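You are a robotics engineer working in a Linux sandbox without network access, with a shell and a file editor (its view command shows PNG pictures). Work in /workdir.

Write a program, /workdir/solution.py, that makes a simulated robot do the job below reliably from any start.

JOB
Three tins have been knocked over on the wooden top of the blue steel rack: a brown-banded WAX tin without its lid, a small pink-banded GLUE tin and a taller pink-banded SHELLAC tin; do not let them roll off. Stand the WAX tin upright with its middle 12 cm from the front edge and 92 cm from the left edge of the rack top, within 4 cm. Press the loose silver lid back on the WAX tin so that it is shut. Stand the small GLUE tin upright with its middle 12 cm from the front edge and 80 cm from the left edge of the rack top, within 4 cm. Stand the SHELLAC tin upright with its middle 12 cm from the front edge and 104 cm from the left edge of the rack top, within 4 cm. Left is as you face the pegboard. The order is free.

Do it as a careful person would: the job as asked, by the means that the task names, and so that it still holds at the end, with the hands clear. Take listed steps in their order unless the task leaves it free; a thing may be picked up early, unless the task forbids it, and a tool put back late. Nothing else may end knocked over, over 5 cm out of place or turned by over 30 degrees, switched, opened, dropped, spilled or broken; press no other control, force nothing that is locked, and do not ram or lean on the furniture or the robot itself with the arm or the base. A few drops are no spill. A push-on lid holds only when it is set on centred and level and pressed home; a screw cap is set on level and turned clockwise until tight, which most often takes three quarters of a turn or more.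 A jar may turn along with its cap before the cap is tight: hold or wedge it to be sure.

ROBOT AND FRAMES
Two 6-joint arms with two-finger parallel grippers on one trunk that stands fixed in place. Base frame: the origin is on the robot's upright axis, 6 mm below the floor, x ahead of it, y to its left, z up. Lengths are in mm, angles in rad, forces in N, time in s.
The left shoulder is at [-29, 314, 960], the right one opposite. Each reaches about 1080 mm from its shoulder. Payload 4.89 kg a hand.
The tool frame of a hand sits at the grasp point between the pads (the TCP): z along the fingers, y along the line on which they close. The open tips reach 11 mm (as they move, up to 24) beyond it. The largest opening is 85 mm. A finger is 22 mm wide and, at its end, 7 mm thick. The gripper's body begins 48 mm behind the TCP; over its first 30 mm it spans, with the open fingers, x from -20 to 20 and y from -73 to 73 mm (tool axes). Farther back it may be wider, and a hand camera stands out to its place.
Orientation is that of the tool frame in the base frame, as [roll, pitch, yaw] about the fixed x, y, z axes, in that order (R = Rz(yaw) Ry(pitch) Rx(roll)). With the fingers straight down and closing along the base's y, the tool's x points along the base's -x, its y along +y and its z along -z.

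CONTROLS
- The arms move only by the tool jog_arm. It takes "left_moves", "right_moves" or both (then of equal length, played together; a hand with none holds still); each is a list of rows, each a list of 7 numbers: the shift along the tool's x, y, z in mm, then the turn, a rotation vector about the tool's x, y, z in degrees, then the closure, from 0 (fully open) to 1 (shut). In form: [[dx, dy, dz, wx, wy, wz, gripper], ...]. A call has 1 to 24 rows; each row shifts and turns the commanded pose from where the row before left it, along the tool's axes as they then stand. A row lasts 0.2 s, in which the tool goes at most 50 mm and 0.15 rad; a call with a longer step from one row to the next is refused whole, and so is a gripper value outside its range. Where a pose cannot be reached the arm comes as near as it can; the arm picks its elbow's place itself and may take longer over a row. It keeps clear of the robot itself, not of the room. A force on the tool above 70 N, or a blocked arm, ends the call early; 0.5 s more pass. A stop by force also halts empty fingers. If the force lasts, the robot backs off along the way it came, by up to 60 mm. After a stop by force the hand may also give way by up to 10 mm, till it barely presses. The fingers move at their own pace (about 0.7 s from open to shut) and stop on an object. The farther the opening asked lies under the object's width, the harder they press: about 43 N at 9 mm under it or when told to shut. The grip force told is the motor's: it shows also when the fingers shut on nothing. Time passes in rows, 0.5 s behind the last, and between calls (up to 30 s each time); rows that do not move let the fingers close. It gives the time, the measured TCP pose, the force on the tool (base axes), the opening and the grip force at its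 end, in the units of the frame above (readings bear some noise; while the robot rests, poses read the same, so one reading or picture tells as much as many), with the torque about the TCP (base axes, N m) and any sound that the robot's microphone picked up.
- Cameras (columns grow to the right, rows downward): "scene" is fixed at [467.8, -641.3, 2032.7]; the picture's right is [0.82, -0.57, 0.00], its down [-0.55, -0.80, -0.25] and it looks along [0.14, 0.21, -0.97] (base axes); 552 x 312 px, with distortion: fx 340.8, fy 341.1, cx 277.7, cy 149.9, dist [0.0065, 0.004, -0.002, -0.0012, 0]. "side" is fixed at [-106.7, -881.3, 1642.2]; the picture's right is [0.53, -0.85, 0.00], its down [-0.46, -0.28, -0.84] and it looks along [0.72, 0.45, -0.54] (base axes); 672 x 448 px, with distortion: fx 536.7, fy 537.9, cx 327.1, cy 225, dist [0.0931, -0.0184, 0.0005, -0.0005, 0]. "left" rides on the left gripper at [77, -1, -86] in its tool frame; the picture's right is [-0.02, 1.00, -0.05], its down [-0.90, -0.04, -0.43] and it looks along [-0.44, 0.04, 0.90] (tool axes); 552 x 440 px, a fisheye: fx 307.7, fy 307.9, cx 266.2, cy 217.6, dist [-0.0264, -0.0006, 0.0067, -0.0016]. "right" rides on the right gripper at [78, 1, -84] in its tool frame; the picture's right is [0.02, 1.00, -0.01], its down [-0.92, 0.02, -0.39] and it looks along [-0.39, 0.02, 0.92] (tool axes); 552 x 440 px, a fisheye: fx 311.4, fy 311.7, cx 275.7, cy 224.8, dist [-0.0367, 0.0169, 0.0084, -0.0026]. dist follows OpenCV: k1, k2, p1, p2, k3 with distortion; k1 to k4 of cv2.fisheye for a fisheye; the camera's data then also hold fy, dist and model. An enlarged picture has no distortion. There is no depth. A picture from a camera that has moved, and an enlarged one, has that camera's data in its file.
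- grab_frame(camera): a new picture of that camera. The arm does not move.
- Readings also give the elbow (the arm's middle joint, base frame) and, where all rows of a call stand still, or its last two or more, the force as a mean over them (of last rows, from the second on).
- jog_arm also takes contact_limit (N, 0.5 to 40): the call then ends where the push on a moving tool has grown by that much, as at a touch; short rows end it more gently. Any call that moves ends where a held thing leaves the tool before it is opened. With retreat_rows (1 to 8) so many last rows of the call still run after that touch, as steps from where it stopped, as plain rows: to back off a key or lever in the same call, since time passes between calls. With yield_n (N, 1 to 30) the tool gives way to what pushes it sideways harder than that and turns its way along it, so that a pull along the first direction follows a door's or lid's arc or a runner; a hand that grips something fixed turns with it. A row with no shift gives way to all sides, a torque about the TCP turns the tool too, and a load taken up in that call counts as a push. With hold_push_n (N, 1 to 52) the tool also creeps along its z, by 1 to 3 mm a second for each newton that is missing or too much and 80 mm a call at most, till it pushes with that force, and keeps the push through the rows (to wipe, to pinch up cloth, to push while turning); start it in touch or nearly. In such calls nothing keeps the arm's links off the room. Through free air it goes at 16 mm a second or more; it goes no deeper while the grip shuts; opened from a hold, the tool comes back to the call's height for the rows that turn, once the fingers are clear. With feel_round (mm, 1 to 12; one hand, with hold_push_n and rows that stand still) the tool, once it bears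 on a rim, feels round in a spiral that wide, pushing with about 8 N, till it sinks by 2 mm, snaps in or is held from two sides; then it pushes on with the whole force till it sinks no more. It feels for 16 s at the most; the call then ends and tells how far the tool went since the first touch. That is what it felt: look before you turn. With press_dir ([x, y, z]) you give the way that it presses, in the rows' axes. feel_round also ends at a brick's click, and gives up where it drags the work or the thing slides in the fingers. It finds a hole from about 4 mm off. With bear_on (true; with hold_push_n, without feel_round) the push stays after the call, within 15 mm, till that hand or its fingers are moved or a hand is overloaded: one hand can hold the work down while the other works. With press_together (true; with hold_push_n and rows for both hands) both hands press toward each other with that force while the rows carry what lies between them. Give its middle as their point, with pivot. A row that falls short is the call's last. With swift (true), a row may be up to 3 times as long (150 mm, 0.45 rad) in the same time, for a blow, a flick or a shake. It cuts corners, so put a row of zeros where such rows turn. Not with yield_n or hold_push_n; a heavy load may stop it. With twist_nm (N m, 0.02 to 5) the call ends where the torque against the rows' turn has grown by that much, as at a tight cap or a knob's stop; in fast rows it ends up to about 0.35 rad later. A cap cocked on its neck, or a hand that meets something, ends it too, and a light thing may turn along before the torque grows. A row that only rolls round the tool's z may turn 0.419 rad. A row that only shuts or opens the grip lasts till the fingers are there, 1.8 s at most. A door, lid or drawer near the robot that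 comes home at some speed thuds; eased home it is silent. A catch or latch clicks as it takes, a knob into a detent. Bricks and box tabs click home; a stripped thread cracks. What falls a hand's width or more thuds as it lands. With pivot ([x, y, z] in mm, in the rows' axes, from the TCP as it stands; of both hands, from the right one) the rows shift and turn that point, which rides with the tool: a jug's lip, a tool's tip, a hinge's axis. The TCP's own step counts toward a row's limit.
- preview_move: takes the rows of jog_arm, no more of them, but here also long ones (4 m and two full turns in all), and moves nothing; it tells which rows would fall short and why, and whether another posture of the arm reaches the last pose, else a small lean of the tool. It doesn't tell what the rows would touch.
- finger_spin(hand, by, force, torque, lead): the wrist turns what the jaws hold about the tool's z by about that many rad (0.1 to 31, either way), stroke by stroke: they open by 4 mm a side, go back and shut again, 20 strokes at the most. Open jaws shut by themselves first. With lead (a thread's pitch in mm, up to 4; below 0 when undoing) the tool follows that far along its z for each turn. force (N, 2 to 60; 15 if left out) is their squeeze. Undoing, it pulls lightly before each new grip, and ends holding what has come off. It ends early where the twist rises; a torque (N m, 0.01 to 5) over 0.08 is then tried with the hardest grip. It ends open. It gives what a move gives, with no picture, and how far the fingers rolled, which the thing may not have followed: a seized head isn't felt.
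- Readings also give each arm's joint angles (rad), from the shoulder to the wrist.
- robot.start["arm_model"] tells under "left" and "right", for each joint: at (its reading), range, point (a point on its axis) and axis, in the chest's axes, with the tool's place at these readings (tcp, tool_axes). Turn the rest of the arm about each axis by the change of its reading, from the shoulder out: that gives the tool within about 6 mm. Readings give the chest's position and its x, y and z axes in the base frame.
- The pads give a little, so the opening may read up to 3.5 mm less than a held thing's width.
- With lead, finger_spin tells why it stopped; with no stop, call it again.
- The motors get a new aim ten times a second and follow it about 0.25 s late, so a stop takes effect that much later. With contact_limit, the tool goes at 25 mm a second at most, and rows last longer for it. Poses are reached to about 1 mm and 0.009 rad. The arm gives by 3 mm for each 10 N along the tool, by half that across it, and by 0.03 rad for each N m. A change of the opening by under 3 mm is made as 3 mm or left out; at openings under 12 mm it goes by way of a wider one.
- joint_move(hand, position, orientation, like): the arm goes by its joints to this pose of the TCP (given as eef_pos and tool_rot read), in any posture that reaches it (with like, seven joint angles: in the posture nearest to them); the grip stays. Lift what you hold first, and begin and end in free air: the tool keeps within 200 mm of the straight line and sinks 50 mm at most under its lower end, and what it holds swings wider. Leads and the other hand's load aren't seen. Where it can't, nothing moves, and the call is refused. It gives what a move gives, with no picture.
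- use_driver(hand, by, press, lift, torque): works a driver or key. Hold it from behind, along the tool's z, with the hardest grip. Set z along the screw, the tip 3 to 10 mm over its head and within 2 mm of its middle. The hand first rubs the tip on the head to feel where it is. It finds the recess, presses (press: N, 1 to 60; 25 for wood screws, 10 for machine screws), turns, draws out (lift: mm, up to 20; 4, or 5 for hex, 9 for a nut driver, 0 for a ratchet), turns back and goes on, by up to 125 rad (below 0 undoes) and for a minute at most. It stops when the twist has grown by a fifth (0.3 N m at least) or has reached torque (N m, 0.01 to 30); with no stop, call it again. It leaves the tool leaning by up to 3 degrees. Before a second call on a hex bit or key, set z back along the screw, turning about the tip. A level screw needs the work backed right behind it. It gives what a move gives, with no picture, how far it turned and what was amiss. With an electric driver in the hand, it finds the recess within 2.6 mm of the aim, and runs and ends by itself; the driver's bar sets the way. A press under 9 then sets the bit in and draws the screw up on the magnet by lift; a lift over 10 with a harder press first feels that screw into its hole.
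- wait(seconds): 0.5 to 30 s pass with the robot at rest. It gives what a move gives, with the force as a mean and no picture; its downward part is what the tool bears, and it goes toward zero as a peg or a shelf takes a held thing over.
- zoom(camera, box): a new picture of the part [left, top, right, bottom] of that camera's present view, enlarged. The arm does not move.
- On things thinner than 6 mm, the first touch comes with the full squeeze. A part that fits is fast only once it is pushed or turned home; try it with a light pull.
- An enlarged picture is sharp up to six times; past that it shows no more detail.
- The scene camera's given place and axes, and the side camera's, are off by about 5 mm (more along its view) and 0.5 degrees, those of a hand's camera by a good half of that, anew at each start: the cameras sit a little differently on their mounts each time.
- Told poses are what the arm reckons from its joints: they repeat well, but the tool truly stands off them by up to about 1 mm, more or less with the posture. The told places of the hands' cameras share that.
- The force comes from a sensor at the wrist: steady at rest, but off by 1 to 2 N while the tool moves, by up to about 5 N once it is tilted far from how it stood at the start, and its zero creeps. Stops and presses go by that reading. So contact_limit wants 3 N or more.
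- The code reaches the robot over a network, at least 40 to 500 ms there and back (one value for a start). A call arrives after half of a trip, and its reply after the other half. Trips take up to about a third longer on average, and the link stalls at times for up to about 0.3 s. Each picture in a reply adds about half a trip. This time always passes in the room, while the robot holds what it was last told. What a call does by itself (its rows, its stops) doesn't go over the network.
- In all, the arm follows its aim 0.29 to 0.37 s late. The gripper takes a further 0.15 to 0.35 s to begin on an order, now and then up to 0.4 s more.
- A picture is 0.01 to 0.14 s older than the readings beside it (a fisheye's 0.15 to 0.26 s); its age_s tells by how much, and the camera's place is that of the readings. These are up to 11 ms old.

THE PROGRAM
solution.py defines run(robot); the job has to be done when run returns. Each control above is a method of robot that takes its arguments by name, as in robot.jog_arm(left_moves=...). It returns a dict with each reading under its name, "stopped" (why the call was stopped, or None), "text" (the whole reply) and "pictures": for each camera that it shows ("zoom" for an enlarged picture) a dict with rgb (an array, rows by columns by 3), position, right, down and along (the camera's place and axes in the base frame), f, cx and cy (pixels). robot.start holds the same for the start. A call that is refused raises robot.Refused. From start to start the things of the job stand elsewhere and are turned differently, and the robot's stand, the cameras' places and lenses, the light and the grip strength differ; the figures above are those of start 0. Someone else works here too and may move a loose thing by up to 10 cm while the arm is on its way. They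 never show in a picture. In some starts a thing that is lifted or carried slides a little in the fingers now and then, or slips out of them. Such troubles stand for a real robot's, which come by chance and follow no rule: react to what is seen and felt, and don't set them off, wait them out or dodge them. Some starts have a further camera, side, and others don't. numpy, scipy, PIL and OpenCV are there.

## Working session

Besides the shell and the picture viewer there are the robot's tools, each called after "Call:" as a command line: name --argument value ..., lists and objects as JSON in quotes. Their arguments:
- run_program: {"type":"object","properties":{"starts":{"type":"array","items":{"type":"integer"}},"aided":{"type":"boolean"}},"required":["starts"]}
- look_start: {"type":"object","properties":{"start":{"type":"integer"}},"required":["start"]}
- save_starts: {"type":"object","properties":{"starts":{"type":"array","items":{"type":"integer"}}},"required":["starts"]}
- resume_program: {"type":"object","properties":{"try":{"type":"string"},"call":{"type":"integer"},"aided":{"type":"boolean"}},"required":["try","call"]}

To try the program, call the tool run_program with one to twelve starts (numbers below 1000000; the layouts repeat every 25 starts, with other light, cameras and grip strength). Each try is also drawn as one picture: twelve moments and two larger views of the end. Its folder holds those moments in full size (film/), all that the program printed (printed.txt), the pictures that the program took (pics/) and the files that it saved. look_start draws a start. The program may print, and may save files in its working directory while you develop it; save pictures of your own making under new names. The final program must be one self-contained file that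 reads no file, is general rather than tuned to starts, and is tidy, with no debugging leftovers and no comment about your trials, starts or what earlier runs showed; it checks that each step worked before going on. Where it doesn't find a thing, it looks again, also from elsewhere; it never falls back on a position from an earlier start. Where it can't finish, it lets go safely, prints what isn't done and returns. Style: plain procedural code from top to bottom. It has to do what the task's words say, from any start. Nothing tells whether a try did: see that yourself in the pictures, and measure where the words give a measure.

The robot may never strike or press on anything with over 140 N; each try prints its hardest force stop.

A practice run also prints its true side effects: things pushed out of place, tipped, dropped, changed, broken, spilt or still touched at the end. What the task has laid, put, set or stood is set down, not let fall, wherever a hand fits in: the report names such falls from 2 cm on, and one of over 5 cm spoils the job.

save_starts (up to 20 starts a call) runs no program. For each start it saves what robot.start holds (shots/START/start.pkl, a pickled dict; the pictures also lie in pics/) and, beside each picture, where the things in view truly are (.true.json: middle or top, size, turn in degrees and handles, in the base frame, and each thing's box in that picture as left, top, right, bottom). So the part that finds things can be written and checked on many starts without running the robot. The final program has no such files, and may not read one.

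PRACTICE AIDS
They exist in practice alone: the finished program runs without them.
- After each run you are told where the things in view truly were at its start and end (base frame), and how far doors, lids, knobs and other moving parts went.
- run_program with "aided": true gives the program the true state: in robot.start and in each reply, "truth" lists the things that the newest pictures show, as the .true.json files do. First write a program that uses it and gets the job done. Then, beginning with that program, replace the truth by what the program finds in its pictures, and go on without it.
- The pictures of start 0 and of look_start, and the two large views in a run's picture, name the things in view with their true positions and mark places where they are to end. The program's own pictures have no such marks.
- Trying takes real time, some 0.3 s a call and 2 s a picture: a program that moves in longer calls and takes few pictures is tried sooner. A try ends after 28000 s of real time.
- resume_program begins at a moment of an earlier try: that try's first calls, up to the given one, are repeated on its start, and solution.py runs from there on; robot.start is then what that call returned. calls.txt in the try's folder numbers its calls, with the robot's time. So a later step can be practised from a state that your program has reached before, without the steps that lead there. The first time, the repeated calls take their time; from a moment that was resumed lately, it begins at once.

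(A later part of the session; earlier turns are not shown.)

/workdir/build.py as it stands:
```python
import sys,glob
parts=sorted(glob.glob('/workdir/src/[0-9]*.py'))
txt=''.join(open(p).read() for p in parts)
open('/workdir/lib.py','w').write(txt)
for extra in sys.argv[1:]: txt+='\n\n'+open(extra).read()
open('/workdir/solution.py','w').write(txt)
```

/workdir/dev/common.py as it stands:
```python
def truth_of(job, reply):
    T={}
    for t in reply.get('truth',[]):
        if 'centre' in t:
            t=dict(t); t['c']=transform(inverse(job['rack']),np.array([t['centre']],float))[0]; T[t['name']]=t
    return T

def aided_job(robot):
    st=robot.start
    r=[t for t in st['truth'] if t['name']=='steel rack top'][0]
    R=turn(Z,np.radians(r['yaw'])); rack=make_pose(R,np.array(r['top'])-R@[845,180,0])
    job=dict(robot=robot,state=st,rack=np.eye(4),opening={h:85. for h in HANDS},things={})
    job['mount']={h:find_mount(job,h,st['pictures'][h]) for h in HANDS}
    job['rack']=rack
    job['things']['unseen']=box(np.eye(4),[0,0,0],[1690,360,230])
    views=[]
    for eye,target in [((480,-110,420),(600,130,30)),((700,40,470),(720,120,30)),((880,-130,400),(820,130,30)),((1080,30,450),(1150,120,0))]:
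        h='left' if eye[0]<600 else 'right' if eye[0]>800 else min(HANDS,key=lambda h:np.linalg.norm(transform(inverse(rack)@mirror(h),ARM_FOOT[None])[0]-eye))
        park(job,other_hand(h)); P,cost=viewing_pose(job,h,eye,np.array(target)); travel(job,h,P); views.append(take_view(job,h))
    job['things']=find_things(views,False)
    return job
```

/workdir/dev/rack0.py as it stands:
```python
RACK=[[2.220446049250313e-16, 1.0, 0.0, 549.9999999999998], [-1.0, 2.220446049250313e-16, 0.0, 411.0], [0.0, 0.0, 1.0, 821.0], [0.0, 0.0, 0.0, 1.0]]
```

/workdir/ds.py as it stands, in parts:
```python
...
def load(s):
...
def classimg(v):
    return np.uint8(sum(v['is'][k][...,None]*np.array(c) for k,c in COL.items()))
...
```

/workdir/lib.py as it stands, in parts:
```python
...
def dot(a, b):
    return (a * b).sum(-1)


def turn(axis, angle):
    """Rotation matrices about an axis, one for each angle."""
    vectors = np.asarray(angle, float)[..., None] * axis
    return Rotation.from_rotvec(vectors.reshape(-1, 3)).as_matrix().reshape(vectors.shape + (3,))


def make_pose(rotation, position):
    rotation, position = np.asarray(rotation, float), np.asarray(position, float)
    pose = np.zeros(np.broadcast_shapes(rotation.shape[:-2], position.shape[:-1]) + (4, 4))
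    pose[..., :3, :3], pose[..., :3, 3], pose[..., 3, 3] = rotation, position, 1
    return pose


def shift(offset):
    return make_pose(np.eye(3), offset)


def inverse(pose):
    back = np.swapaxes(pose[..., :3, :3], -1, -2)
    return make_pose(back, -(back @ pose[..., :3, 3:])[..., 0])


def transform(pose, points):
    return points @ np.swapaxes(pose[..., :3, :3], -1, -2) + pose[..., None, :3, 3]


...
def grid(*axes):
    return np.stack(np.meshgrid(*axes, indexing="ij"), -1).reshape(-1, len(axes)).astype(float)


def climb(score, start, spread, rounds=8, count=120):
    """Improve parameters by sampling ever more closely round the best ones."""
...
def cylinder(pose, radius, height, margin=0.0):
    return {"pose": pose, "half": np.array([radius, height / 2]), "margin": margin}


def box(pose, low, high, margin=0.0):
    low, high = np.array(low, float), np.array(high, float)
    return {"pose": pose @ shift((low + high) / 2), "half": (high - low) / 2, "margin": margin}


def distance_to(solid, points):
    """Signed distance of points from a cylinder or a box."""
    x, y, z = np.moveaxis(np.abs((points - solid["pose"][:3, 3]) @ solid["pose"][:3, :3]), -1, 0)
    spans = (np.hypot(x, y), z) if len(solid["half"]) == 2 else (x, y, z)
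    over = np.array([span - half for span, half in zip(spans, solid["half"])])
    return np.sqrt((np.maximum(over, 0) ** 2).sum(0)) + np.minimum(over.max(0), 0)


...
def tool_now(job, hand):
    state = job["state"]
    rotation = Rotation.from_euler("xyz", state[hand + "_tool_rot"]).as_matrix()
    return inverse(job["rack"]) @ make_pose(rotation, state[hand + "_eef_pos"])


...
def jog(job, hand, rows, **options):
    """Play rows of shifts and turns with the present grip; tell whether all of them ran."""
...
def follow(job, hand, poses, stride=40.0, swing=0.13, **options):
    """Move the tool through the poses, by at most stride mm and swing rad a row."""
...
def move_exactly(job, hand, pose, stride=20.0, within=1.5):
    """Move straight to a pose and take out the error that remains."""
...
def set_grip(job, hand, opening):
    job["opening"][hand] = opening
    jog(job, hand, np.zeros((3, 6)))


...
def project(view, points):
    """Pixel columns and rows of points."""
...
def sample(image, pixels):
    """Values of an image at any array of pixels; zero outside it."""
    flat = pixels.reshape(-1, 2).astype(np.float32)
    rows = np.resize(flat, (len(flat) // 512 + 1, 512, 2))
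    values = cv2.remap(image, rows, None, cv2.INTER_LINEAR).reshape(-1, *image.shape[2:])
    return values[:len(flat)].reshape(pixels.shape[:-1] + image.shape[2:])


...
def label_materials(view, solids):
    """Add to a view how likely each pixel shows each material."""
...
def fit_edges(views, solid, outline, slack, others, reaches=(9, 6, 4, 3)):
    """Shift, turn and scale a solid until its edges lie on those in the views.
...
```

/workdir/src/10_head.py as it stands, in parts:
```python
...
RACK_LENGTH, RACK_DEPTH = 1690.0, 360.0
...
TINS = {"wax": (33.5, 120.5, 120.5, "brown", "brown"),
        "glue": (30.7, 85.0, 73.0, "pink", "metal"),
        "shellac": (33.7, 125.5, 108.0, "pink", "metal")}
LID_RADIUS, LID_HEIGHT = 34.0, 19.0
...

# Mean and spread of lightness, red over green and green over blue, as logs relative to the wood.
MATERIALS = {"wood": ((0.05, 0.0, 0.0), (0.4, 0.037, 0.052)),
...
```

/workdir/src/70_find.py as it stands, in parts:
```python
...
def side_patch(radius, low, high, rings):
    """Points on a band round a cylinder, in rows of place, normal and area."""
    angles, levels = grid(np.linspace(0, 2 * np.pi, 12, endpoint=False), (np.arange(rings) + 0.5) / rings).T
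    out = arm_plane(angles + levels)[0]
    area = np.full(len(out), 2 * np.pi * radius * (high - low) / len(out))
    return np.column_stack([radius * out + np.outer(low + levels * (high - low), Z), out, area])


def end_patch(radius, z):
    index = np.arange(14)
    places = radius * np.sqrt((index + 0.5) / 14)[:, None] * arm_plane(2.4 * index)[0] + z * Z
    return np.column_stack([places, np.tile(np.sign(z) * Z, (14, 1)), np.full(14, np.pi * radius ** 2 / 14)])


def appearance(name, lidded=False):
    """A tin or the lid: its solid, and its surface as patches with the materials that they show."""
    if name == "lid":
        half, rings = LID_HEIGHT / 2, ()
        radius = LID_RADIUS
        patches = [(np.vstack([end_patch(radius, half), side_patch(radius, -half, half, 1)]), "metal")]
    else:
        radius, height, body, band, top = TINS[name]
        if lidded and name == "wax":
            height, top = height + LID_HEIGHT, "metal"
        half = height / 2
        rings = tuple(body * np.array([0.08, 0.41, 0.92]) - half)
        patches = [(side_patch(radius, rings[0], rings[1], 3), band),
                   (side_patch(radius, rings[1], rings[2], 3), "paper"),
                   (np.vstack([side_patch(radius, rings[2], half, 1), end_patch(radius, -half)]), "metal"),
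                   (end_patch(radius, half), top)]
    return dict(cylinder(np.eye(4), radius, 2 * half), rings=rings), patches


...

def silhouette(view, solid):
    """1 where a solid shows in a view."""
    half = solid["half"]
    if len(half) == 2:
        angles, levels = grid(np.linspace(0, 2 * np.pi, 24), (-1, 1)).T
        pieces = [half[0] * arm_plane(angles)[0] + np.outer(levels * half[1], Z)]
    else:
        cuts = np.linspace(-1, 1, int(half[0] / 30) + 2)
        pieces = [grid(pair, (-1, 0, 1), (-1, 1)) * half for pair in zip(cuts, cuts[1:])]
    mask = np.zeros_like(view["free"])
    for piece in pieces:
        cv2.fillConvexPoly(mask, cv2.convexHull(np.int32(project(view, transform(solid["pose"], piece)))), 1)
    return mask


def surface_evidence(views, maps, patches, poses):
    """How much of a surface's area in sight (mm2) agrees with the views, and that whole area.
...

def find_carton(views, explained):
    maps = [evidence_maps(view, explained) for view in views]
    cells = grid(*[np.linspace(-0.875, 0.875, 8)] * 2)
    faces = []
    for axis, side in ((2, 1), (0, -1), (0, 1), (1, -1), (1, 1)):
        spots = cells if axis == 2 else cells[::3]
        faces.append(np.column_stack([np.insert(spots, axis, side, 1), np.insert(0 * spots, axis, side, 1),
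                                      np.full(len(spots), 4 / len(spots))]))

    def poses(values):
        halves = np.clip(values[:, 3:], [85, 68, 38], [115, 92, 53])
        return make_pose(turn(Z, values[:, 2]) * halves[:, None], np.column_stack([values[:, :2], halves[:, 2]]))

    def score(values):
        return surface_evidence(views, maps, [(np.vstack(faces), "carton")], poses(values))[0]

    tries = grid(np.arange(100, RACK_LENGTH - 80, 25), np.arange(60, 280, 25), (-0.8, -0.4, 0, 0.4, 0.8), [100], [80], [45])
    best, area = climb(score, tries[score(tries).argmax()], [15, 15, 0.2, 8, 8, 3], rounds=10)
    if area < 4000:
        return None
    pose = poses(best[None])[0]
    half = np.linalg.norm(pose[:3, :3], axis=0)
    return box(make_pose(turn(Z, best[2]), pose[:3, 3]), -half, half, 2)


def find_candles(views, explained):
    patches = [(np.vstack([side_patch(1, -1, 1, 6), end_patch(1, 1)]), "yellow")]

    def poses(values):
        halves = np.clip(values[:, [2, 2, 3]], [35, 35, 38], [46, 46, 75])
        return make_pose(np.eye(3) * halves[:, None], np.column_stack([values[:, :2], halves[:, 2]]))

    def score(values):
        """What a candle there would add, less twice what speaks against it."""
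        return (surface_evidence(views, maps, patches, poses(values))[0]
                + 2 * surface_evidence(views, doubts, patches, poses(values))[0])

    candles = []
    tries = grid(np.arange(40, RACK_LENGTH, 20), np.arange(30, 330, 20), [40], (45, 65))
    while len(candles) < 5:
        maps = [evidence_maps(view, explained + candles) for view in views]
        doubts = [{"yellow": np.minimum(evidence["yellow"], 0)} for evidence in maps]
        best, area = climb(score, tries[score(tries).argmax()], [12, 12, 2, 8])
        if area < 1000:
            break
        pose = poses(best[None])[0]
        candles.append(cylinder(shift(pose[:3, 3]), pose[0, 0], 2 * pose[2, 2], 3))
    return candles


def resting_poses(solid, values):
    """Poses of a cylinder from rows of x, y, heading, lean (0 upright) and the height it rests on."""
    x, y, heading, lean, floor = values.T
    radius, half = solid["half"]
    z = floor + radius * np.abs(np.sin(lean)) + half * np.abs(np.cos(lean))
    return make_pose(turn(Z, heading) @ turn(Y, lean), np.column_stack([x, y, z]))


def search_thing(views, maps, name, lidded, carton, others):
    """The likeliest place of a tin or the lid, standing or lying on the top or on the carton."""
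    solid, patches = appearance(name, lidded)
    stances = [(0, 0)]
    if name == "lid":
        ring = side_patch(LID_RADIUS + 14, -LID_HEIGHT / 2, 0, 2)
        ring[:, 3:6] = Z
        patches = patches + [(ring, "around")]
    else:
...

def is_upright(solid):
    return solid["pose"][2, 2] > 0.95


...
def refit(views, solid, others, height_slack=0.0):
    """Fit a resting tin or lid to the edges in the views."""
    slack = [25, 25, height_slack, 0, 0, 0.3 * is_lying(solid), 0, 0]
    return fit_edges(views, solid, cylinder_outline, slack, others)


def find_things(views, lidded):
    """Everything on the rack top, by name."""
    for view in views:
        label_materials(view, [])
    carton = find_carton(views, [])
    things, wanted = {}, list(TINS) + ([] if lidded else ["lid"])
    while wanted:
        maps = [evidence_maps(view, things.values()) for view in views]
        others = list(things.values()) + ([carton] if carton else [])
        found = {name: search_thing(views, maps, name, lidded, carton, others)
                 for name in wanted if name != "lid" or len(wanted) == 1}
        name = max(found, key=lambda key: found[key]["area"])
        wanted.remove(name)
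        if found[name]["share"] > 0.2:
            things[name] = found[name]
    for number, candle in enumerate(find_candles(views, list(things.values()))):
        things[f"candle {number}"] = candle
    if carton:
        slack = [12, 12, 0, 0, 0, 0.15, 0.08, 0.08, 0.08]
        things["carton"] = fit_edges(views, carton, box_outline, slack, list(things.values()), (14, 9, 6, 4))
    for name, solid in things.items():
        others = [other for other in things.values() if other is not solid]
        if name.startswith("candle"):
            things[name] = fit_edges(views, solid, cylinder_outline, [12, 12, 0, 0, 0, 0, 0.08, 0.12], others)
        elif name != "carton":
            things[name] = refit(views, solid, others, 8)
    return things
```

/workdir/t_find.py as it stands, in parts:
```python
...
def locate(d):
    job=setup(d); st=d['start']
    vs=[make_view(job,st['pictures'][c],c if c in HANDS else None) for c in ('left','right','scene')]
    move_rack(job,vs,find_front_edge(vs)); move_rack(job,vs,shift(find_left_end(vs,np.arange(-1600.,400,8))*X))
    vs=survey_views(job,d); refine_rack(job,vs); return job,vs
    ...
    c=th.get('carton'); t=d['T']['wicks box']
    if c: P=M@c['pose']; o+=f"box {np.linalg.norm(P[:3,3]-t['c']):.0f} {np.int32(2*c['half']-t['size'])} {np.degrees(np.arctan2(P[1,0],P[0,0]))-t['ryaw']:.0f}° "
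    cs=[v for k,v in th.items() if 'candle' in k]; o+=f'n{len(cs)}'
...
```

```bash
cd /workdir && cat >> dev/common.py <<'E'

class Spy:
    def __init__(s,r): s.r=r; s.start=r.start; s.Refused=r.Refused
    def __getattr__(s,n):
        def f(**k):
            o=getattr(s.r,n)(**k)
            if o.get('heard'): print('HEARD',n,o.get('t'),o['heard'],[l for l in o['text'].split('\n') if 'heard' in l])
            return o
        return f
E
cat > dev/lid2.py <<'E'
def run(robot):
    robot=Spy(robot)
    np.set_printoptions(suppress=True,precision=1,linewidth=200)
    job=dict(robot=robot,state=robot.wait(seconds=.5),rack=np.array(RACK),opening={'left':85.,'right':0.},things={}); h='right'
    def snap(tag):
        r=robot.grab_frame(camera=h); T=truth_of(job,r)
        print(tag,[(t['c'].tolist(),t['tilt']) for n,t in T.items() if n.startswith('wax')], tool_now(job,h)[:3,3], job['state'][h+'_wrist_force'])
    c=shift(-24*Z)@tool_now(job,h)
    for off,f in ((0,6),(0,14),(-4,6),(-3,6),(-2.5,6),(-2,6)):
        move_exactly(job,h,c@shift(off*Y),within=.3); snap('over %.1f'%off)
        follow(job,h,[shift(-15*Z)@tool_now(job,h)],1.5,contact_limit=4)
        jog(job,h,np.zeros((8,6)),hold_push_n=f); snap('press')
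        follow(job,h,[shift(8*Z)@tool_now(job,h)],2); snap('lift')
    move_exactly(job,h,c@shift(4*Y),within=.3); snap('over 4')
    follow(job,h,[shift(-15*Z)@tool_now(job,h)],1.5,contact_limit=4)
    jog(job,h,np.zeros((8,6)),hold_push_n=27,feel_round=5); snap('feel'); print(job['state']['text'].split('\n')[-3:],job['state']['stopped'])
    follow(job,h,[shift(8*Z)@tool_now(job,h)],2); snap('lift')
    follow(job,h,[shift(-15*Z)@tool_now(job,h)],1.5,contact_limit=4); set_grip(job,h,85)
E
sed -i "s/t\['c'\]=transform(inverse(job\['rack'\]),np.array(\[t\['centre'\]\],float))\[0\]/t['c']=transform(inverse(job['rack']),np.array([t['centre']],float))[0].round(1)/" dev/common.py
python build.py dev/common.py dev/rack0.py dev/lid2.py
```

```text
(no output)
```

Call:
resume_program --try "008_start0" --call 36 --aided true

```text
start 0: the program ran to its end; ended at 167 s after 64 calls; force stops 0; side effects: the hand isn't clear of tin lid; picture: runs/010_start0/film.png
truly, at the start (base frame, mm): wax tin middle [715.0, -246.0, 969.0], turned -90.0 degrees; steel rack top top [730.0, -434.0, 821.0], turned -90.0 degrees; glue tin middle [630.0, -246.0, 945.0], turned -90.0 degrees; shellac tin middle [660.0, -822.0, 855.0], turned -94.0 degrees; glue tin lid middle [630.0, -246.0, 988.0], turned -90.0 degrees
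truly, at the end (base frame, mm): wax tin middle [671.0, -512.0, 881.0], turned -126.0 degrees; steel rack top top [730.0, -434.0, 821.0], turned -90.0 degrees; glue tin middle [630.0, -246.0, 945.0], turned -90.0 degrees; shellac tin middle [660.0, -822.0, 855.0], turned -94.0 degrees; wax tin lid middle [674.0, -510.0, 951.0], turned -95.0 degrees; chalk paint tin middle [845.0, -474.0, 1085.0], turned 4.0 degrees; chalk paint tin middle [853.0, -616.0, 1085.0], turned -78.0 degrees; chalk paint tin lid middle [845.0, -474.0, 1147.0], turned 4.0 degrees; chalk paint tin middle [847.0, -347.0, 1085.0], turned -52.0 degrees; glue tin lid middle [630.0, -246.0, 988.0], turned -90.0 degrees; shellac tin lid middle [660.0, -759.0, 855.0], turned -94.0 degrees; chalk paint tin lid middle [853.0, -616.0, 1147.0], turned -78.0 degrees; chalk paint tin middle [842.0, -714.0, 1085.0], turned -33.0 degrees; chalk paint tin lid middle [847.0, -347.0, 1147.0], turned -52.0 degrees; chalk paint tin lid middle [842.0, -714.0, 1147.0], turned -33.0 degrees; chalk paint tin middle [844.0, -242.0, 1085.0], turned -96.0 degrees
over 0.0 [([921.0, 120.0, 60.0], 0), ([921.0, 119.0, 139.0], 0)] [921.2 118.3 151.5] [0.6, 0.3, 0.2]
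press [([921.0, 120.0, 60.0], 0), ([921.0, 120.0, 132.0], 0)] [921.2 118.9 143.6] [-0.9, 1.1, 6.3]
lift [([921.0, 120.0, 60.0], 0), ([921.0, 120.0, 137.0], 0)] [921.1 119.  149.2] [-0.2, 0.6, -0.2]
over 0.0 [([921.0, 120.0, 60.0], 0), ([921.0, 120.0, 139.0], 0)] [921.  119.2 151.2] [0.2, 1.8, -0.3]
press [([921.0, 120.0, 60.0], 0), ([921.0, 121.0, 131.0], 0)] [921.1 119.5 143.6] [-3.0, 1.2, 15.1]
lift [([921.0, 120.0, 60.0], 0), ([921.0, 120.0, 133.0], 0)] [921.  119.4 144.6] [-0.5, 0.3, 0.2]
over -4.0 [([921.0, 120.0, 60.0], 0), ([925.0, 119.0, 139.0], 1)] [925.1 117.7 151.2] [-0.2, 1.1, -0.2]
press [([921.0, 120.0, 60.0], 0), ([925.0, 119.0, 130.0], 0)] [924.7 117.9 142.2] [-0.7, 0.7, 5.4]
lift [([921.0, 120.0, 60.0], 0), ([925.0, 119.0, 135.0], 1)] [924.8 117.7 147.5] [0.7, 1.7, -0.8]
over -3.0 [([921.0, 120.0, 60.0], 0), ([924.0, 119.0, 139.0], 1)] [923.9 118.1 150.8] [-0.7, 0.6, 0.4]
press [([921.0, 120.0, 60.0], 0), ([924.0, 119.0, 130.0], 0)] [923.7 118.1 142.3] [0.9, 0.2, 4.7]
lift [([921.0, 120.0, 60.0], 0), ([923.0, 119.0, 135.0], 1)] [923.3 117.7 147.5] [0.5, 2.1, 0.4]
over -2.5 [([921.0, 120.0, 60.0], 0), ([923.0, 119.0, 138.0], 0)] [923.8 117.8 150.2] [0.1, 1.2, -0.1]
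press [([921.0, 120.0, 60.0], 0), ([924.0, 120.0, 132.0], 0)] [923.6 118.5 143.8] [-0.3, 1.5, 4.2]
lift [([921.0, 120.0, 60.0], 0), ([924.0, 120.0, 137.0], 0)] [923.7 118.4 148.9] [-0.1, 1.7, -0.2]
over -2.0 [([921.0, 120.0, 60.0], 0), ([924.0, 119.0, 139.0], 0)] [923.8 118.6 150.8] [0.2, 1.4, 0.3]
press [([921.0, 120.0, 60.0], 0), ([923.0, 120.0, 132.0], 0)] [923.4 118.6 143.7] [0.0, 1.1, 6.1]
lift [([921.0, 120.0, 60.0], 0), ([923.0, 120.0, 137.0], 0)] [923.3 118.4 149.3] [0.3, 1.2, -0.3]
over 4 [([921.0, 120.0, 60.0], 0), ([917.0, 120.0, 139.0], 1)] [917.4 118.6 151.1] [-0.4, 1.3, -0.7]
feel [([924.0, 121.0, 60.0], 0), ([921.0, 125.0, 130.0], 0)] [920.7 123.6 142. ] [0.7, 3.3, 7.2]
['the right tool went since the first touch: [4.7, -3.3, -0.3]', 'chest position: [0.0, 0.2, 959.8]', 'chest axes: [[1.0, 0.0, 0.0001], [0.0, 1.0, -0.0002], [-0.0001, 0.0002, 1.0]]'] None
lift [([923.0, 121.0, 60.0], 0), ([921.0, 124.0, 136.0], 0)] [921.  123.  147.5] [-0.1, 1.0, -0.7]
```

```bash
cd /workdir && python - <<'E'
import pickle,cv2,numpy as np
d=pickle.load(open('runs/008_start0/shots.pkl','rb'))
print([s[0] for s in d['shots']])
ims=[d['shots'][i][2]['rgb'][::-1,::-1,::-1] for i in (0,3,5,6,9,11)]
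cv2.imwrite('/tmp/a.png',np.vstack([np.hstack(ims[:3]),np.hstack(ims[3:])]))
E
```

```text
['pre', 'at', 'shut', 'over', 'down', 'off', 'pre', 'at', 'shut', 'over', 'centred', 'down', 'press8', 'press15', 'press25', 'press35', 'press50', 'off', 'side']
```

View /tmp/a.png

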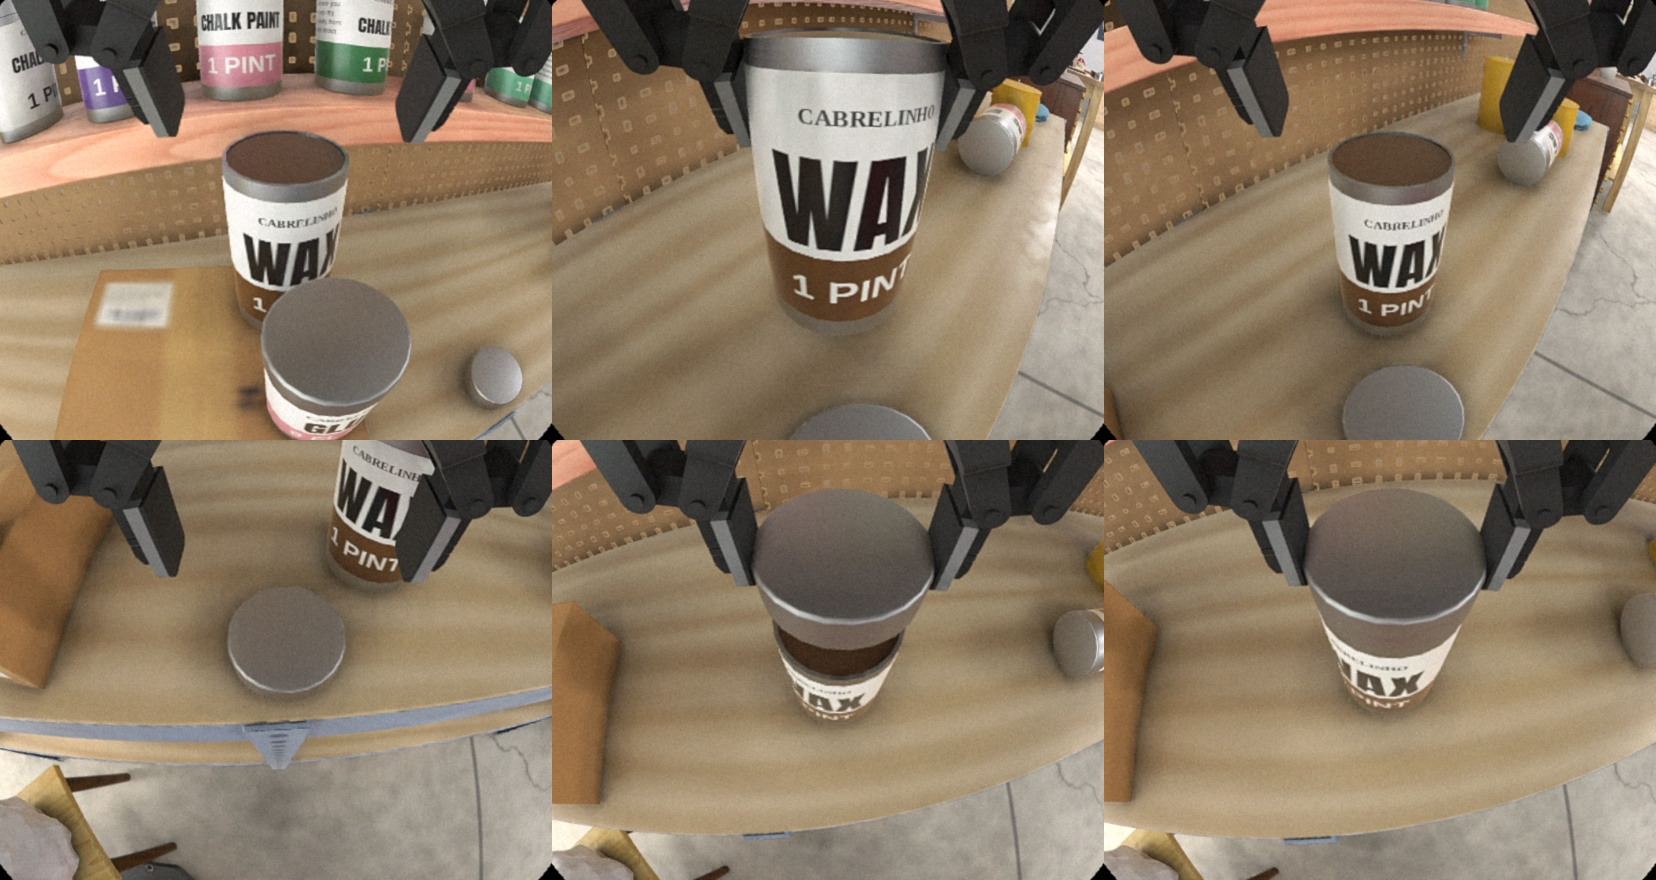

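```bash
cd /workdir && cat > /tmp/v.py <<'E'
import sys; sys.path.insert(0,'/workdir')
from t_find import *
rows=[]
for s in [int(a) for a in sys.argv[1:]]:
    d=load(s); job,vs=locate(d)
    for v in vs: label_materials(v,[])
    r=[]
    for v in vs[1:3]: r+=[v['rgb'][::-1,::-1,::-1][60:380,60:500],classimg(v)[::-1,::-1][60:380,60:500]]
    rows.append(np.hstack(r))
cv2.imwrite('/tmp/a.png',np.vstack(rows))
E
python /tmp/v.py 17 22 45 3
```

```text
(no output)
```

View /tmp/a.png

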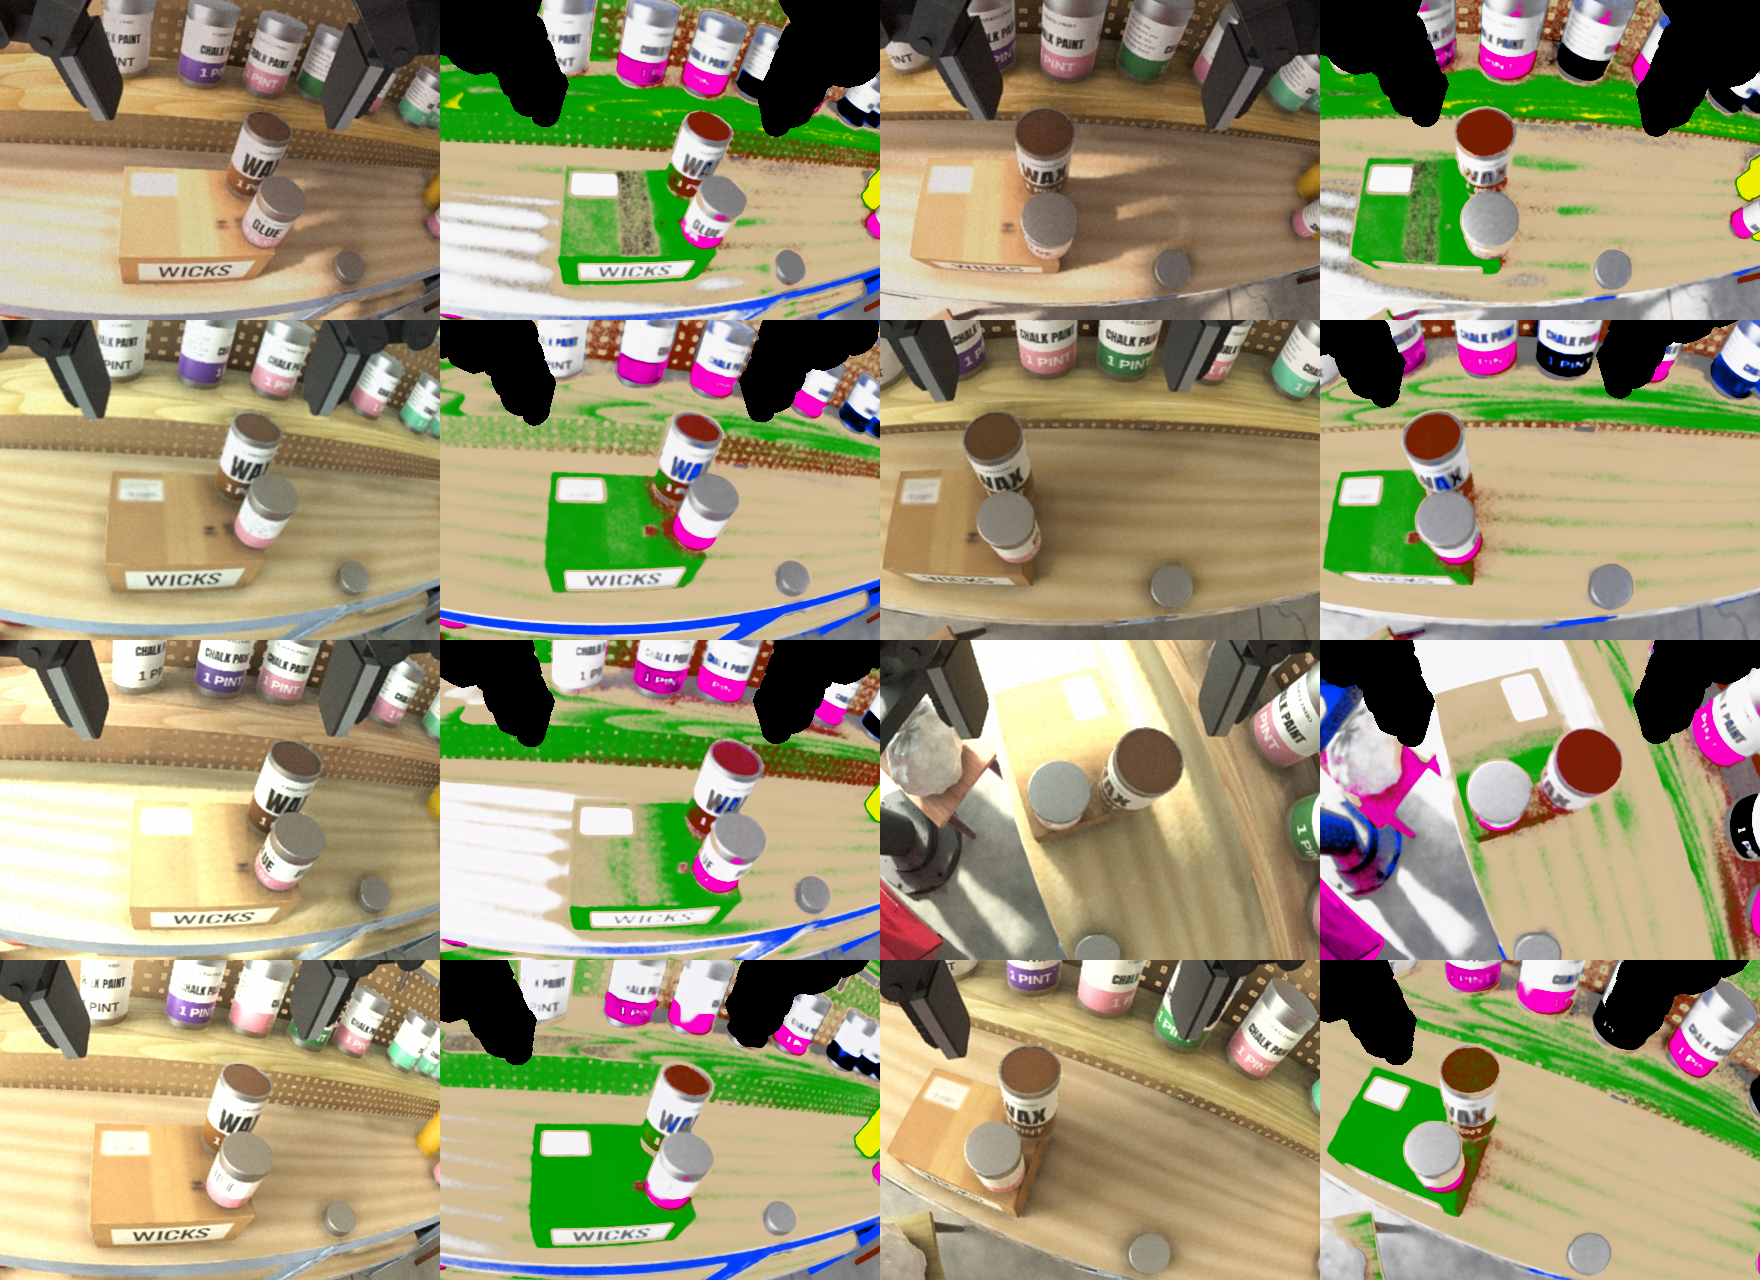

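```bash
cd /workdir && python - <<'E'
p='src/70_find.py'; s=open(p).read()
a=s.index('def appearance'); b=s.index('def silhouette')
s=s[:a]+'''def halo_patch(radius, half):
    """Points beside a cylinder, with normals that make them count where they show next to it."""
    shell = side_patch(radius + 20, -half, half, 2)
    along = np.cross(Z, shell[:, 3:6])
    areas = (0.16 * radius * half, 0.16 * radius * half, 0.08 * radius ** 2, 0.08 * radius ** 2)
    return np.vstack([np.column_stack([shell[:, :3], normal + 0 * along, np.full(len(shell), area)])
                      for normal, area in zip((along, -along, Z, -Z), areas)])


def appearance(name, lidded=False):
    """A tin or the lid: its solid, and its surface as patches with the materials that they show."""
    if name == "lid":
        radius, half, rings = LID_RADIUS, LID_HEIGHT / 2, ()
        patches = [(np.vstack([end_patch(radius, half), side_patch(radius, -half, half, 1)]), "metal")]
    else:
        radius, height, body, band, top = TINS[name]
        if lidded and name == "wax":
            height, top = height + LID_HEIGHT, "metal"
        half = height / 2
        rings = tuple(body * np.array([0.08, 0.41, 0.92]) - half)
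        patches = [(side_patch(radius, rings[0], rings[1], 3), band),
                   (side_patch(radius, rings[1], rings[2], 3), "paper"),
                   (np.vstack([side_patch(radius, rings[2], half, 1), end_patch(radius, -half)]), "metal"),
                   (end_patch(radius, half), top)]
    solid = dict(cylinder(np.eye(4), radius, 2 * half), rings=rings)
    return solid, patches + [(halo_patch(radius, half), "around")]


def evidence_maps(view, explained):
    """For each material, how much each pixel speaks for it; nothing where a found thing shows."""
    shows = view["is"]
    weight = view["free"].copy()
    for solid in explained:
        weight *= 1 - silhouette(view, solid)
    against = 0.6 * shows["wood"] + 0.4 * shows["carton"] + 0.4
    for_it = {"metal": shows["metal"] + 0.8 * shows["paper"], "pink": shows["pink"] + 0.15 * shows["paper"],
              "paper": shows["paper"] + 0.8 * shows["metal"] + 0.4 * shows["blue"],
              "brown": shows["brown"] + 0.6 * shows["carton"], "yellow": shows["yellow"]}
    maps = {name: weight * (1.4 * value - against) for name, value in for_it.items()}
    on_top = weight * silhouette(view, box(np.eye(4), [0, 6, -1], [RACK_LENGTH, RACK_DEPTH - 10, 0]))
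    maps["carton"] = on_top * shows["carton"] - weight * (0.5 * shows["wood"] + shows["blue"] + 0.1)
    maps["around"] = on_top * -(shows["metal"] + shows["paper"])
    maps["warmth"] = cv2.merge([view["tone"][..., 1] + view["tone"][..., 2], on_top * (1 - shows["yellow"])])
    return maps


'''+s[b:]
a=s.index('def find_carton'); b=s.index('def find_candles')
s=s[:a]+'''def carton_score(views, maps, values, depth):
    """How well boxes (x, y, heading, half sizes) show as card that is warmer than the wood beside it."""
    halves = np.clip(values[:, 3:], *CARTON_HALVES)
    poses = make_pose(turn(Z, values[:, 2]), np.column_stack([values[:, :2], halves[:, 2]]))
    points = grid(*[(-1, -0.8, -0.4, 0, 0.4, 0.8, 1)] * 3)
    outward = np.trunc(points)
    on_face, on_edge = (np.abs(outward).sum(-1) == count for count in (1, 2))
    faces = np.column_stack([points, outward, np.full(len(points), 0.16)])[on_face]
    stretched = poses * np.column_stack([halves, np.ones(len(halves))])[:, None]
    agreeing, whole = surface_evidence(views, maps, [(faces, "carton")], stretched)
    probes = np.array([transform(poses, points[on_edge] * halves[:, None] + step * outward[on_edge])
                       for step in (-depth, depth)])
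    steps, seen = 0, 20
    for view, evidence in zip(views, maps):
        eye = transform(inverse(poses), view["pose"][None, :3, 3])
        outline = (eye * outward[on_edge] > halves[:, None]).sum(-1) == 1
        inside, outside = sample(evidence["warmth"], project(view, probes))
        weight = outline * inside[..., 1] * outside[..., 1] * np.minimum(1, 2.5e5 / dot(eye, eye))
        steps = steps + dot(weight, np.clip((inside - outside)[..., 0] / 0.15, -1, 1))
        seen = seen + weight.sum(-1)
    return steps / seen + 0.5 * agreeing / whole


def find_carton(views, explained):
    maps = [evidence_maps(view, explained) for view in views]
    usual = np.mean(CARTON_HALVES, 0)[:, None]
    tries = grid(np.arange(100, RACK_LENGTH - 80, 25), np.arange(60, 280, 25), (-0.8, -0.4, 0, 0.4, 0.8), *usual)
    best = tries[carton_score(views, maps, tries, 20).argmax()]
    for depth in (12, 5):
        best, score = climb(lambda values: carton_score(views, maps, values, depth), best,
                            depth * np.array([1, 1, 0.012, 0.6, 0.6, 0.3]), rounds=6)
    half = np.clip(best[3:], *CARTON_HALVES)
    return dict(box(make_pose(turn(Z, best[2]), [*best[:2], half[2]]), -half, half, 2), score=score) if score > 0.35 else None


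'''+s[b:]
a=s.index('def search_thing'); b=s.index('def is_upright')
s=s[:a]+'''def search_thing(views, maps, name, lidded, supports, others):
    """Likely places of a tin or the lid, standing or lying on the top or on one of the supports."""
    solid, patches = appearance(name, lidded)
    stances = [(0, 0)]
    if name != "lid":
        stances += [(0, np.pi)] + [(heading, np.pi / 2) for heading in np.arange(16) * np.pi / 8]
    floor = grid(np.arange(20, RACK_LENGTH, 12), np.arange(4, RACK_DEPTH - 30, 12), [0])
    spots = np.vstack([floor] + [floor[distance_to(support, floor + support["pose"][2, 3] * Z) < 10]
                                 + (support["pose"][2, 3] + support["half"][-1]) * Z for support in supports])
    middles = spots + min(solid["half"]) * Z
    bare = sum(sample(view["is"]["wood"] + view["is"]["yellow"], project(view, middles)) for view in views)
    spots = spots[bare < 0.45 * sum(sample(view["free"], project(view, middles)) for view in views)]
    tries = np.array([(x, y, *stance, height) for x, y, height in spots for stance in stances]).reshape(-1, 5)

    def score(values):
        poses = resting_poses(solid, values)
        area = surface_evidence(views, maps, patches, poses)[0]
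        for other in others:
            area -= 100 * np.maximum(0, min(solid["half"]) - 8 - distance_to(other, poses[:, :3, 3]))
        return area

    found, scores = [], score(tries) if len(tries) else np.zeros(1)
    while len(found) < 4 and scores.max() > 0:
        seed = tries[scores.argmax()]
        scores[(np.abs(tries - seed)[:, [0, 1, 3, 4]] < [50, 50, 1, 20]).all(-1)] = 0
        best, area = climb(score, seed, [7, 7, 0.2, 0, 4 * (seed[4] > 0)], 5, 80)
        pose = resting_poses(solid, best[None])
        found.append(dict(solid, pose=pose[0], area=area, share=area / surface_evidence(views, maps, patches, pose)[1][0]))
    return found


'''+s[b:]
a=s.index('def find_things')
s=s[:a]+'''def find_things(views, lidded):
    """Everything on the rack top, by name."""
    for view in views:
        label_materials(view, [])
    carton = find_carton(views, [])
    things, wanted = {}, list(TINS) + ([] if lidded else ["lid"])
    while wanted:
        maps = [evidence_maps(view, things.values()) for view in views]
        supports = [carton] if carton else []
        others = supports + list(things.values())
        names = [name for name in wanted if name != "lid"] or ["lid"]
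        if names == ["lid"]:
            supports = [solid for solid in others if is_upright(solid)]
        options = [(name, solid) for name in names for solid in search_thing(views, maps, name, lidded, supports, others)]
        options = [(name, refit(views, solid, others, 8)) for name, solid in
                   sorted(options, key=lambda option: -option[1]["area"])[:5] if solid["share"] > 0.12]
        options = [option for option in options if option[1]["match"] > GOOD_MATCH]
        if options:
            name, things[name] = max(options, key=lambda option: option[1]["area"] * option[1]["match"] ** 2)
            names = [name]
        wanted = [name for name in wanted if name not in names]
    for number, candle in enumerate(find_candles(views, list(things.values()))):
        things[f"candle {number}"] = candle
    carton = find_carton(views, list(things.values())) or carton
    if carton:
        slack = [8, 8, 0, 0, 0, 0.1, 0.05, 0.05, 0.08]
        things["carton"] = fit_edges(views, carton, box_outline, slack, list(things.values()), (9, 6, 4))
        things["carton"]["raw"] = carton
    for name, solid in things.items():
        others = [other for other in things.values() if other is not solid]
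        if name.startswith("candle"):
            things[name] = fit_edges(views, solid, cylinder_outline, [12, 12, 0, 0, 0, 0, 0.08, 0.12], others)
        elif name != "carton":
            things[name] = refit(views, solid, others, 8)
    return things
'''
open(p,'w').write(s)
p='src/10_head.py'; s=open(p).read()
s=s.replace("GOALS =","CARTON_HALVES = ((85.0, 68.0, 38.0), (115.0, 92.0, 53.0))\nGOALS =")
s=s.replace("# Mean and spread","# The share of a thing's outline that has to lie on edges in the pictures.\nGOOD_MATCH = 0.53\n\n# Mean and spread")
open(p,'w').write(s)
p='t_find.py'; s=open(p).read()
s=s.replace("    if c: P=M@c['pose']; o+=f\"box","    for c in ([c['raw'],c] if c else []): P=M@c['pose']; o+=f\"box {c['score']:.2f}")
open(p,'w').write(s)
E
python build.py; export OMP_NUM_THREADS=1 OPENBLAS_NUM_THREADS=1; (python t_find.py 0 1 2 3 4 5 6 7 8 9 10 11 12 > /tmp/o1 2>&1 &  python t_find.py 13 14 15 16 17 18 19 21 22 23 24 45 > /tmp/o2 2>&1; wait); cat /tmp/o1 /tmp/o2
```

```text
 0 9s w 1.3,3.0,0° 0.59/0.76 | g 0.8,2.9,0° 0.67/0.85 | s 2.1,-1.2,4° 0.61/0.86 | l 1.6,0.3,0° 0.82/0.95 | box 0.93 16 [  0 -34   6] 2° box 0.93 17 [ -2 -38   2] 0° n3 1 3
 1 10s w 1.2,-0.3,0° 0.53/0.76 | g 1.5,0.3,0° 0.67/0.86 | s 3.5,2.5,0° 0.62/0.79 | l 2.8,-2.6,0° 0.86/0.93 | box 0.78 14 [  2 -20   3] 0° box 0.78 11 [ -1 -24   2] 0° n3 4 4
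 2 11s w 2.5,-2.8,3° 0.48/0.75 | g 4.2,0.9,0° 0.62/0.80 | s 3.5,0.1,0° 0.50/0.74 | l 1.3,-1.1,0° 0.78/0.76 | box 0.91 3 [ 4 -1  0] -0° box 0.91 3 [ 2 -1 -5] -1° n3 1 6
 3 11s wax MISSING g 2.2,-0.4,0° 0.57/0.85 | s 2.9,-0.7,0° 0.49/0.84 | l 1.1,-2.5,0° 0.73/0.91 | box 0.60 30 [-24 -19   0] 50° box 0.60 29 [-26 -20   0] 50° n3 3
 4 12s w 1.3,1.2,0° 0.39/0.74 | g 4.1,3.5,0° 0.60/0.82 | s 3.3,2.2,0° 0.45/0.74 | l 3.9,0.9,0° 0.65/0.77 | box 1.15 3 [-15  -1   0] -1° box 1.15 4 [-5  1 -2] 1° n3 3 3 5
 5 13s w 2.4,3.3,0° 0.30/0.73 | g 1.4,0.8,0° 0.54/0.87 | s 4.7,2.0,0° 0.45/0.87 | l 2.5,0.9,0° 0.70/0.91 | box 0.56 30 [  0 -16 -10] 13° box 0.56 32 [ -3 -19  -9] 12° n3 4 5
 6 11s w 0.6,1.6,0° 0.42/0.75 | g 2.0,-1.5,0° 0.69/0.84 | s 2.4,0.7,0° 0.55/0.85 | l 4.2,-2.4,0° 0.77/0.84 | box 0.93 14 [ -6 -32   4] 1° box 0.93 14 [ -3 -36   1] 0° n3 3
 7 10s w 2.3,2.0,0° 0.49/0.77 | g 2.1,0.3,0° 0.70/0.86 | s 0.6,-1.6,0° 0.62/0.78 | l 3.0,-1.9,0° 0.85/0.89 | box 0.87 15 [ -7 -30   5] -0° box 0.87 14 [ -1 -35   1] -1° n3 3 4
 8 10s w 0.7,2.4,0° 0.52/0.78 | g 0.2,1.2,0° 0.59/0.87 | s 0.7,0.6,0° 0.52/0.82 | l 1.0,0.4,0° 0.76/0.88 | box 0.82 14 [  0 -25   4] 1° box 0.82 14 [  0 -32   2] -0° n3 3 1
 9 13s w 1.4,-0.3,0° 0.52/0.86 | g 0.9,-0.4,0° 0.61/0.89 | s 2.0,-1.3,0° 0.56/0.85 | l 2.2,-1.1,0° 0.78/0.93 | box 0.82 13 [ -5 -27   5] -2° box 0.82 12 [ -3 -26   2] -0° n3 3 3
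10 10s w 0.4,3.6,0° 0.51/0.84 | g 0.4,2.0,0° 0.70/0.87 | s 1.8,1.7,0° 0.52/0.84 | l 0.8,0.6,0° 0.86/0.92 | box 0.67 19 [-13 -13  -1] 1° box 0.67 12 [ -6 -23   0] 1° n3 1 1
11 9s wax MISSING g 1.8,1.8,0° 0.65/0.79 | s 1.7,0.4,1° 0.71/0.86 | l 1.7,-0.8,0° 0.84/0.84 | box 0.45 35 [-35  14   1] -62° box 0.45 34 [-39  12   0] -63° n4 2
12 8s w 3.0,5.2,0° 0.49/0.73 | g 1.8,2.1,0° 0.66/0.87 | s 0.8,1.2,2° 0.73/0.82 | l 3.1,-0.0,0° 0.85/0.90 | box 0.81 11 [-10 -21   3] -0° box 0.81 9 [ -3 -22   0] -1° n3 1
13 10s w 3.5,-2.4,2° 0.41/0.80 | g 2.3,-1.4,2° 0.41/0.88 | s 2.2,0.0,0° 0.57/0.87 | l 3.0,-1.9,0° 0.81/0.92 | box 1.01 15 [ -5 -26   4] 1° box 1.01 13 [  0 -30   2] 0° n3 3 5
14 11s w 1.7,-2.9,1° 0.38/0.75 | g 2.1,-2.1,0° 0.54/0.88 | s 2.3,0.3,0° 0.56/0.80 | l 2.5,-2.0,0° 0.84/0.96 | box 1.04 15 [ -5 -26   3] 1° box 1.04 15 [  0 -34   0] 0° n3 4 4
15 11s w 2.1,2.8,0° 0.42/0.77 | g 1.5,5.9,0° 0.54/0.83 | s 2.0,-0.9,0° 0.61/0.81 | l 1.3,2.4,0° 0.84/0.93 | box 0.87 14 [ -1 -15   0] 0° box 0.87 8 [  0 -15   0] 1° n3 4
16 10s w 1.5,1.1,0° 0.42/0.74 | g 2.4,2.2,0° 0.49/0.76 | s 2.7,1.5,0° 0.61/0.83 | l 2.4,-0.1,0° 0.80/0.92 | box 0.80 18 [-19 -27   5] -1° box 0.80 18 [-20 -34   2] -0° n3 3 3
17 15s w 1.8,1.3,0° 0.47/0.81 | g 2.2,1.2,0° 0.49/0.88 | s 2.7,3.3,0° 0.55/0.81 | l 2.9,0.7,0° 0.62/0.94 | box 0.53 41 [-29  -3   0] 27° box 0.53 44 [-30  -4   2] 26° n3 3 3
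18 9s w 0.7,-1.5,0° 0.49/0.82 | g 3.4,-3.9,1° 0.75/0.91 | s 1.9,-3.2,0° 0.15/0.80 | l 2.7,-1.8,0° 0.76/0.77 | box 0.78 5 [ -1 -12   6] 1° box 0.78 5 [ -1 -11   0] -0° n3 3 4
19 10s w 1.3,-4.2,1° 0.43/0.81 | g 1.8,-3.2,0° 0.77/0.90 | s 1.9,-0.5,0° 0.59/0.86 | l 1.3,-1.5,0° 0.84/0.91 | box 0.82 17 [  2 -25   0] 1° box 0.82 15 [  0 -30   0] -0° n3 3 2
21 10s w 3.9,2.8,1° 0.53/0.74 | g 2.6,3.4,0° 0.51/0.81 | s 2.5,-2.2,0° 0.55/0.76 | l 3.3,3.4,0° 0.81/0.81 | box 0.94 6 [-3 -8  5] 1° box 0.94 4 [-1 -3  1] 0° n3 2 3
22 8s w 1.1,1.3,0° 0.44/0.74 | g 2.2,-0.0,0° 0.60/0.81 | s 3.4,2.9,0° 0.56/0.79 | l 4.2,-2.3,0° 0.82/0.87 | box 0.56 16 [ -9 -20   0] 3° box 0.56 16 [ -6 -28   0] 1° n3 3
23 10s w 3.9,4.6,0° 0.50/0.72 | g 2.6,1.0,0° 0.66/0.75 | s 1.2,0.7,0° 0.61/0.73 | l 2.9,2.5,0° 0.81/0.88 | box 0.68 14 [-14 -23  -1] -3° box 0.68 12 [ -7 -27  -2] -0° n3 1 1
24 8s wax MISSING glue MISSING s 2.3,2.2,0° 0.44/0.79 | l 5.0,-0.6,0° 0.79/0.91 | box 0.75 21 [-38 -23   3] -2° box 0.75 20 [-45 -26   3] 1° n3 3 4
45 12s wax MISSING glue MISSING s 2.0,0.5,0° 0.54/0.78 | l 2.0,-0.3,0° 0.80/0.90 | n3 4
```

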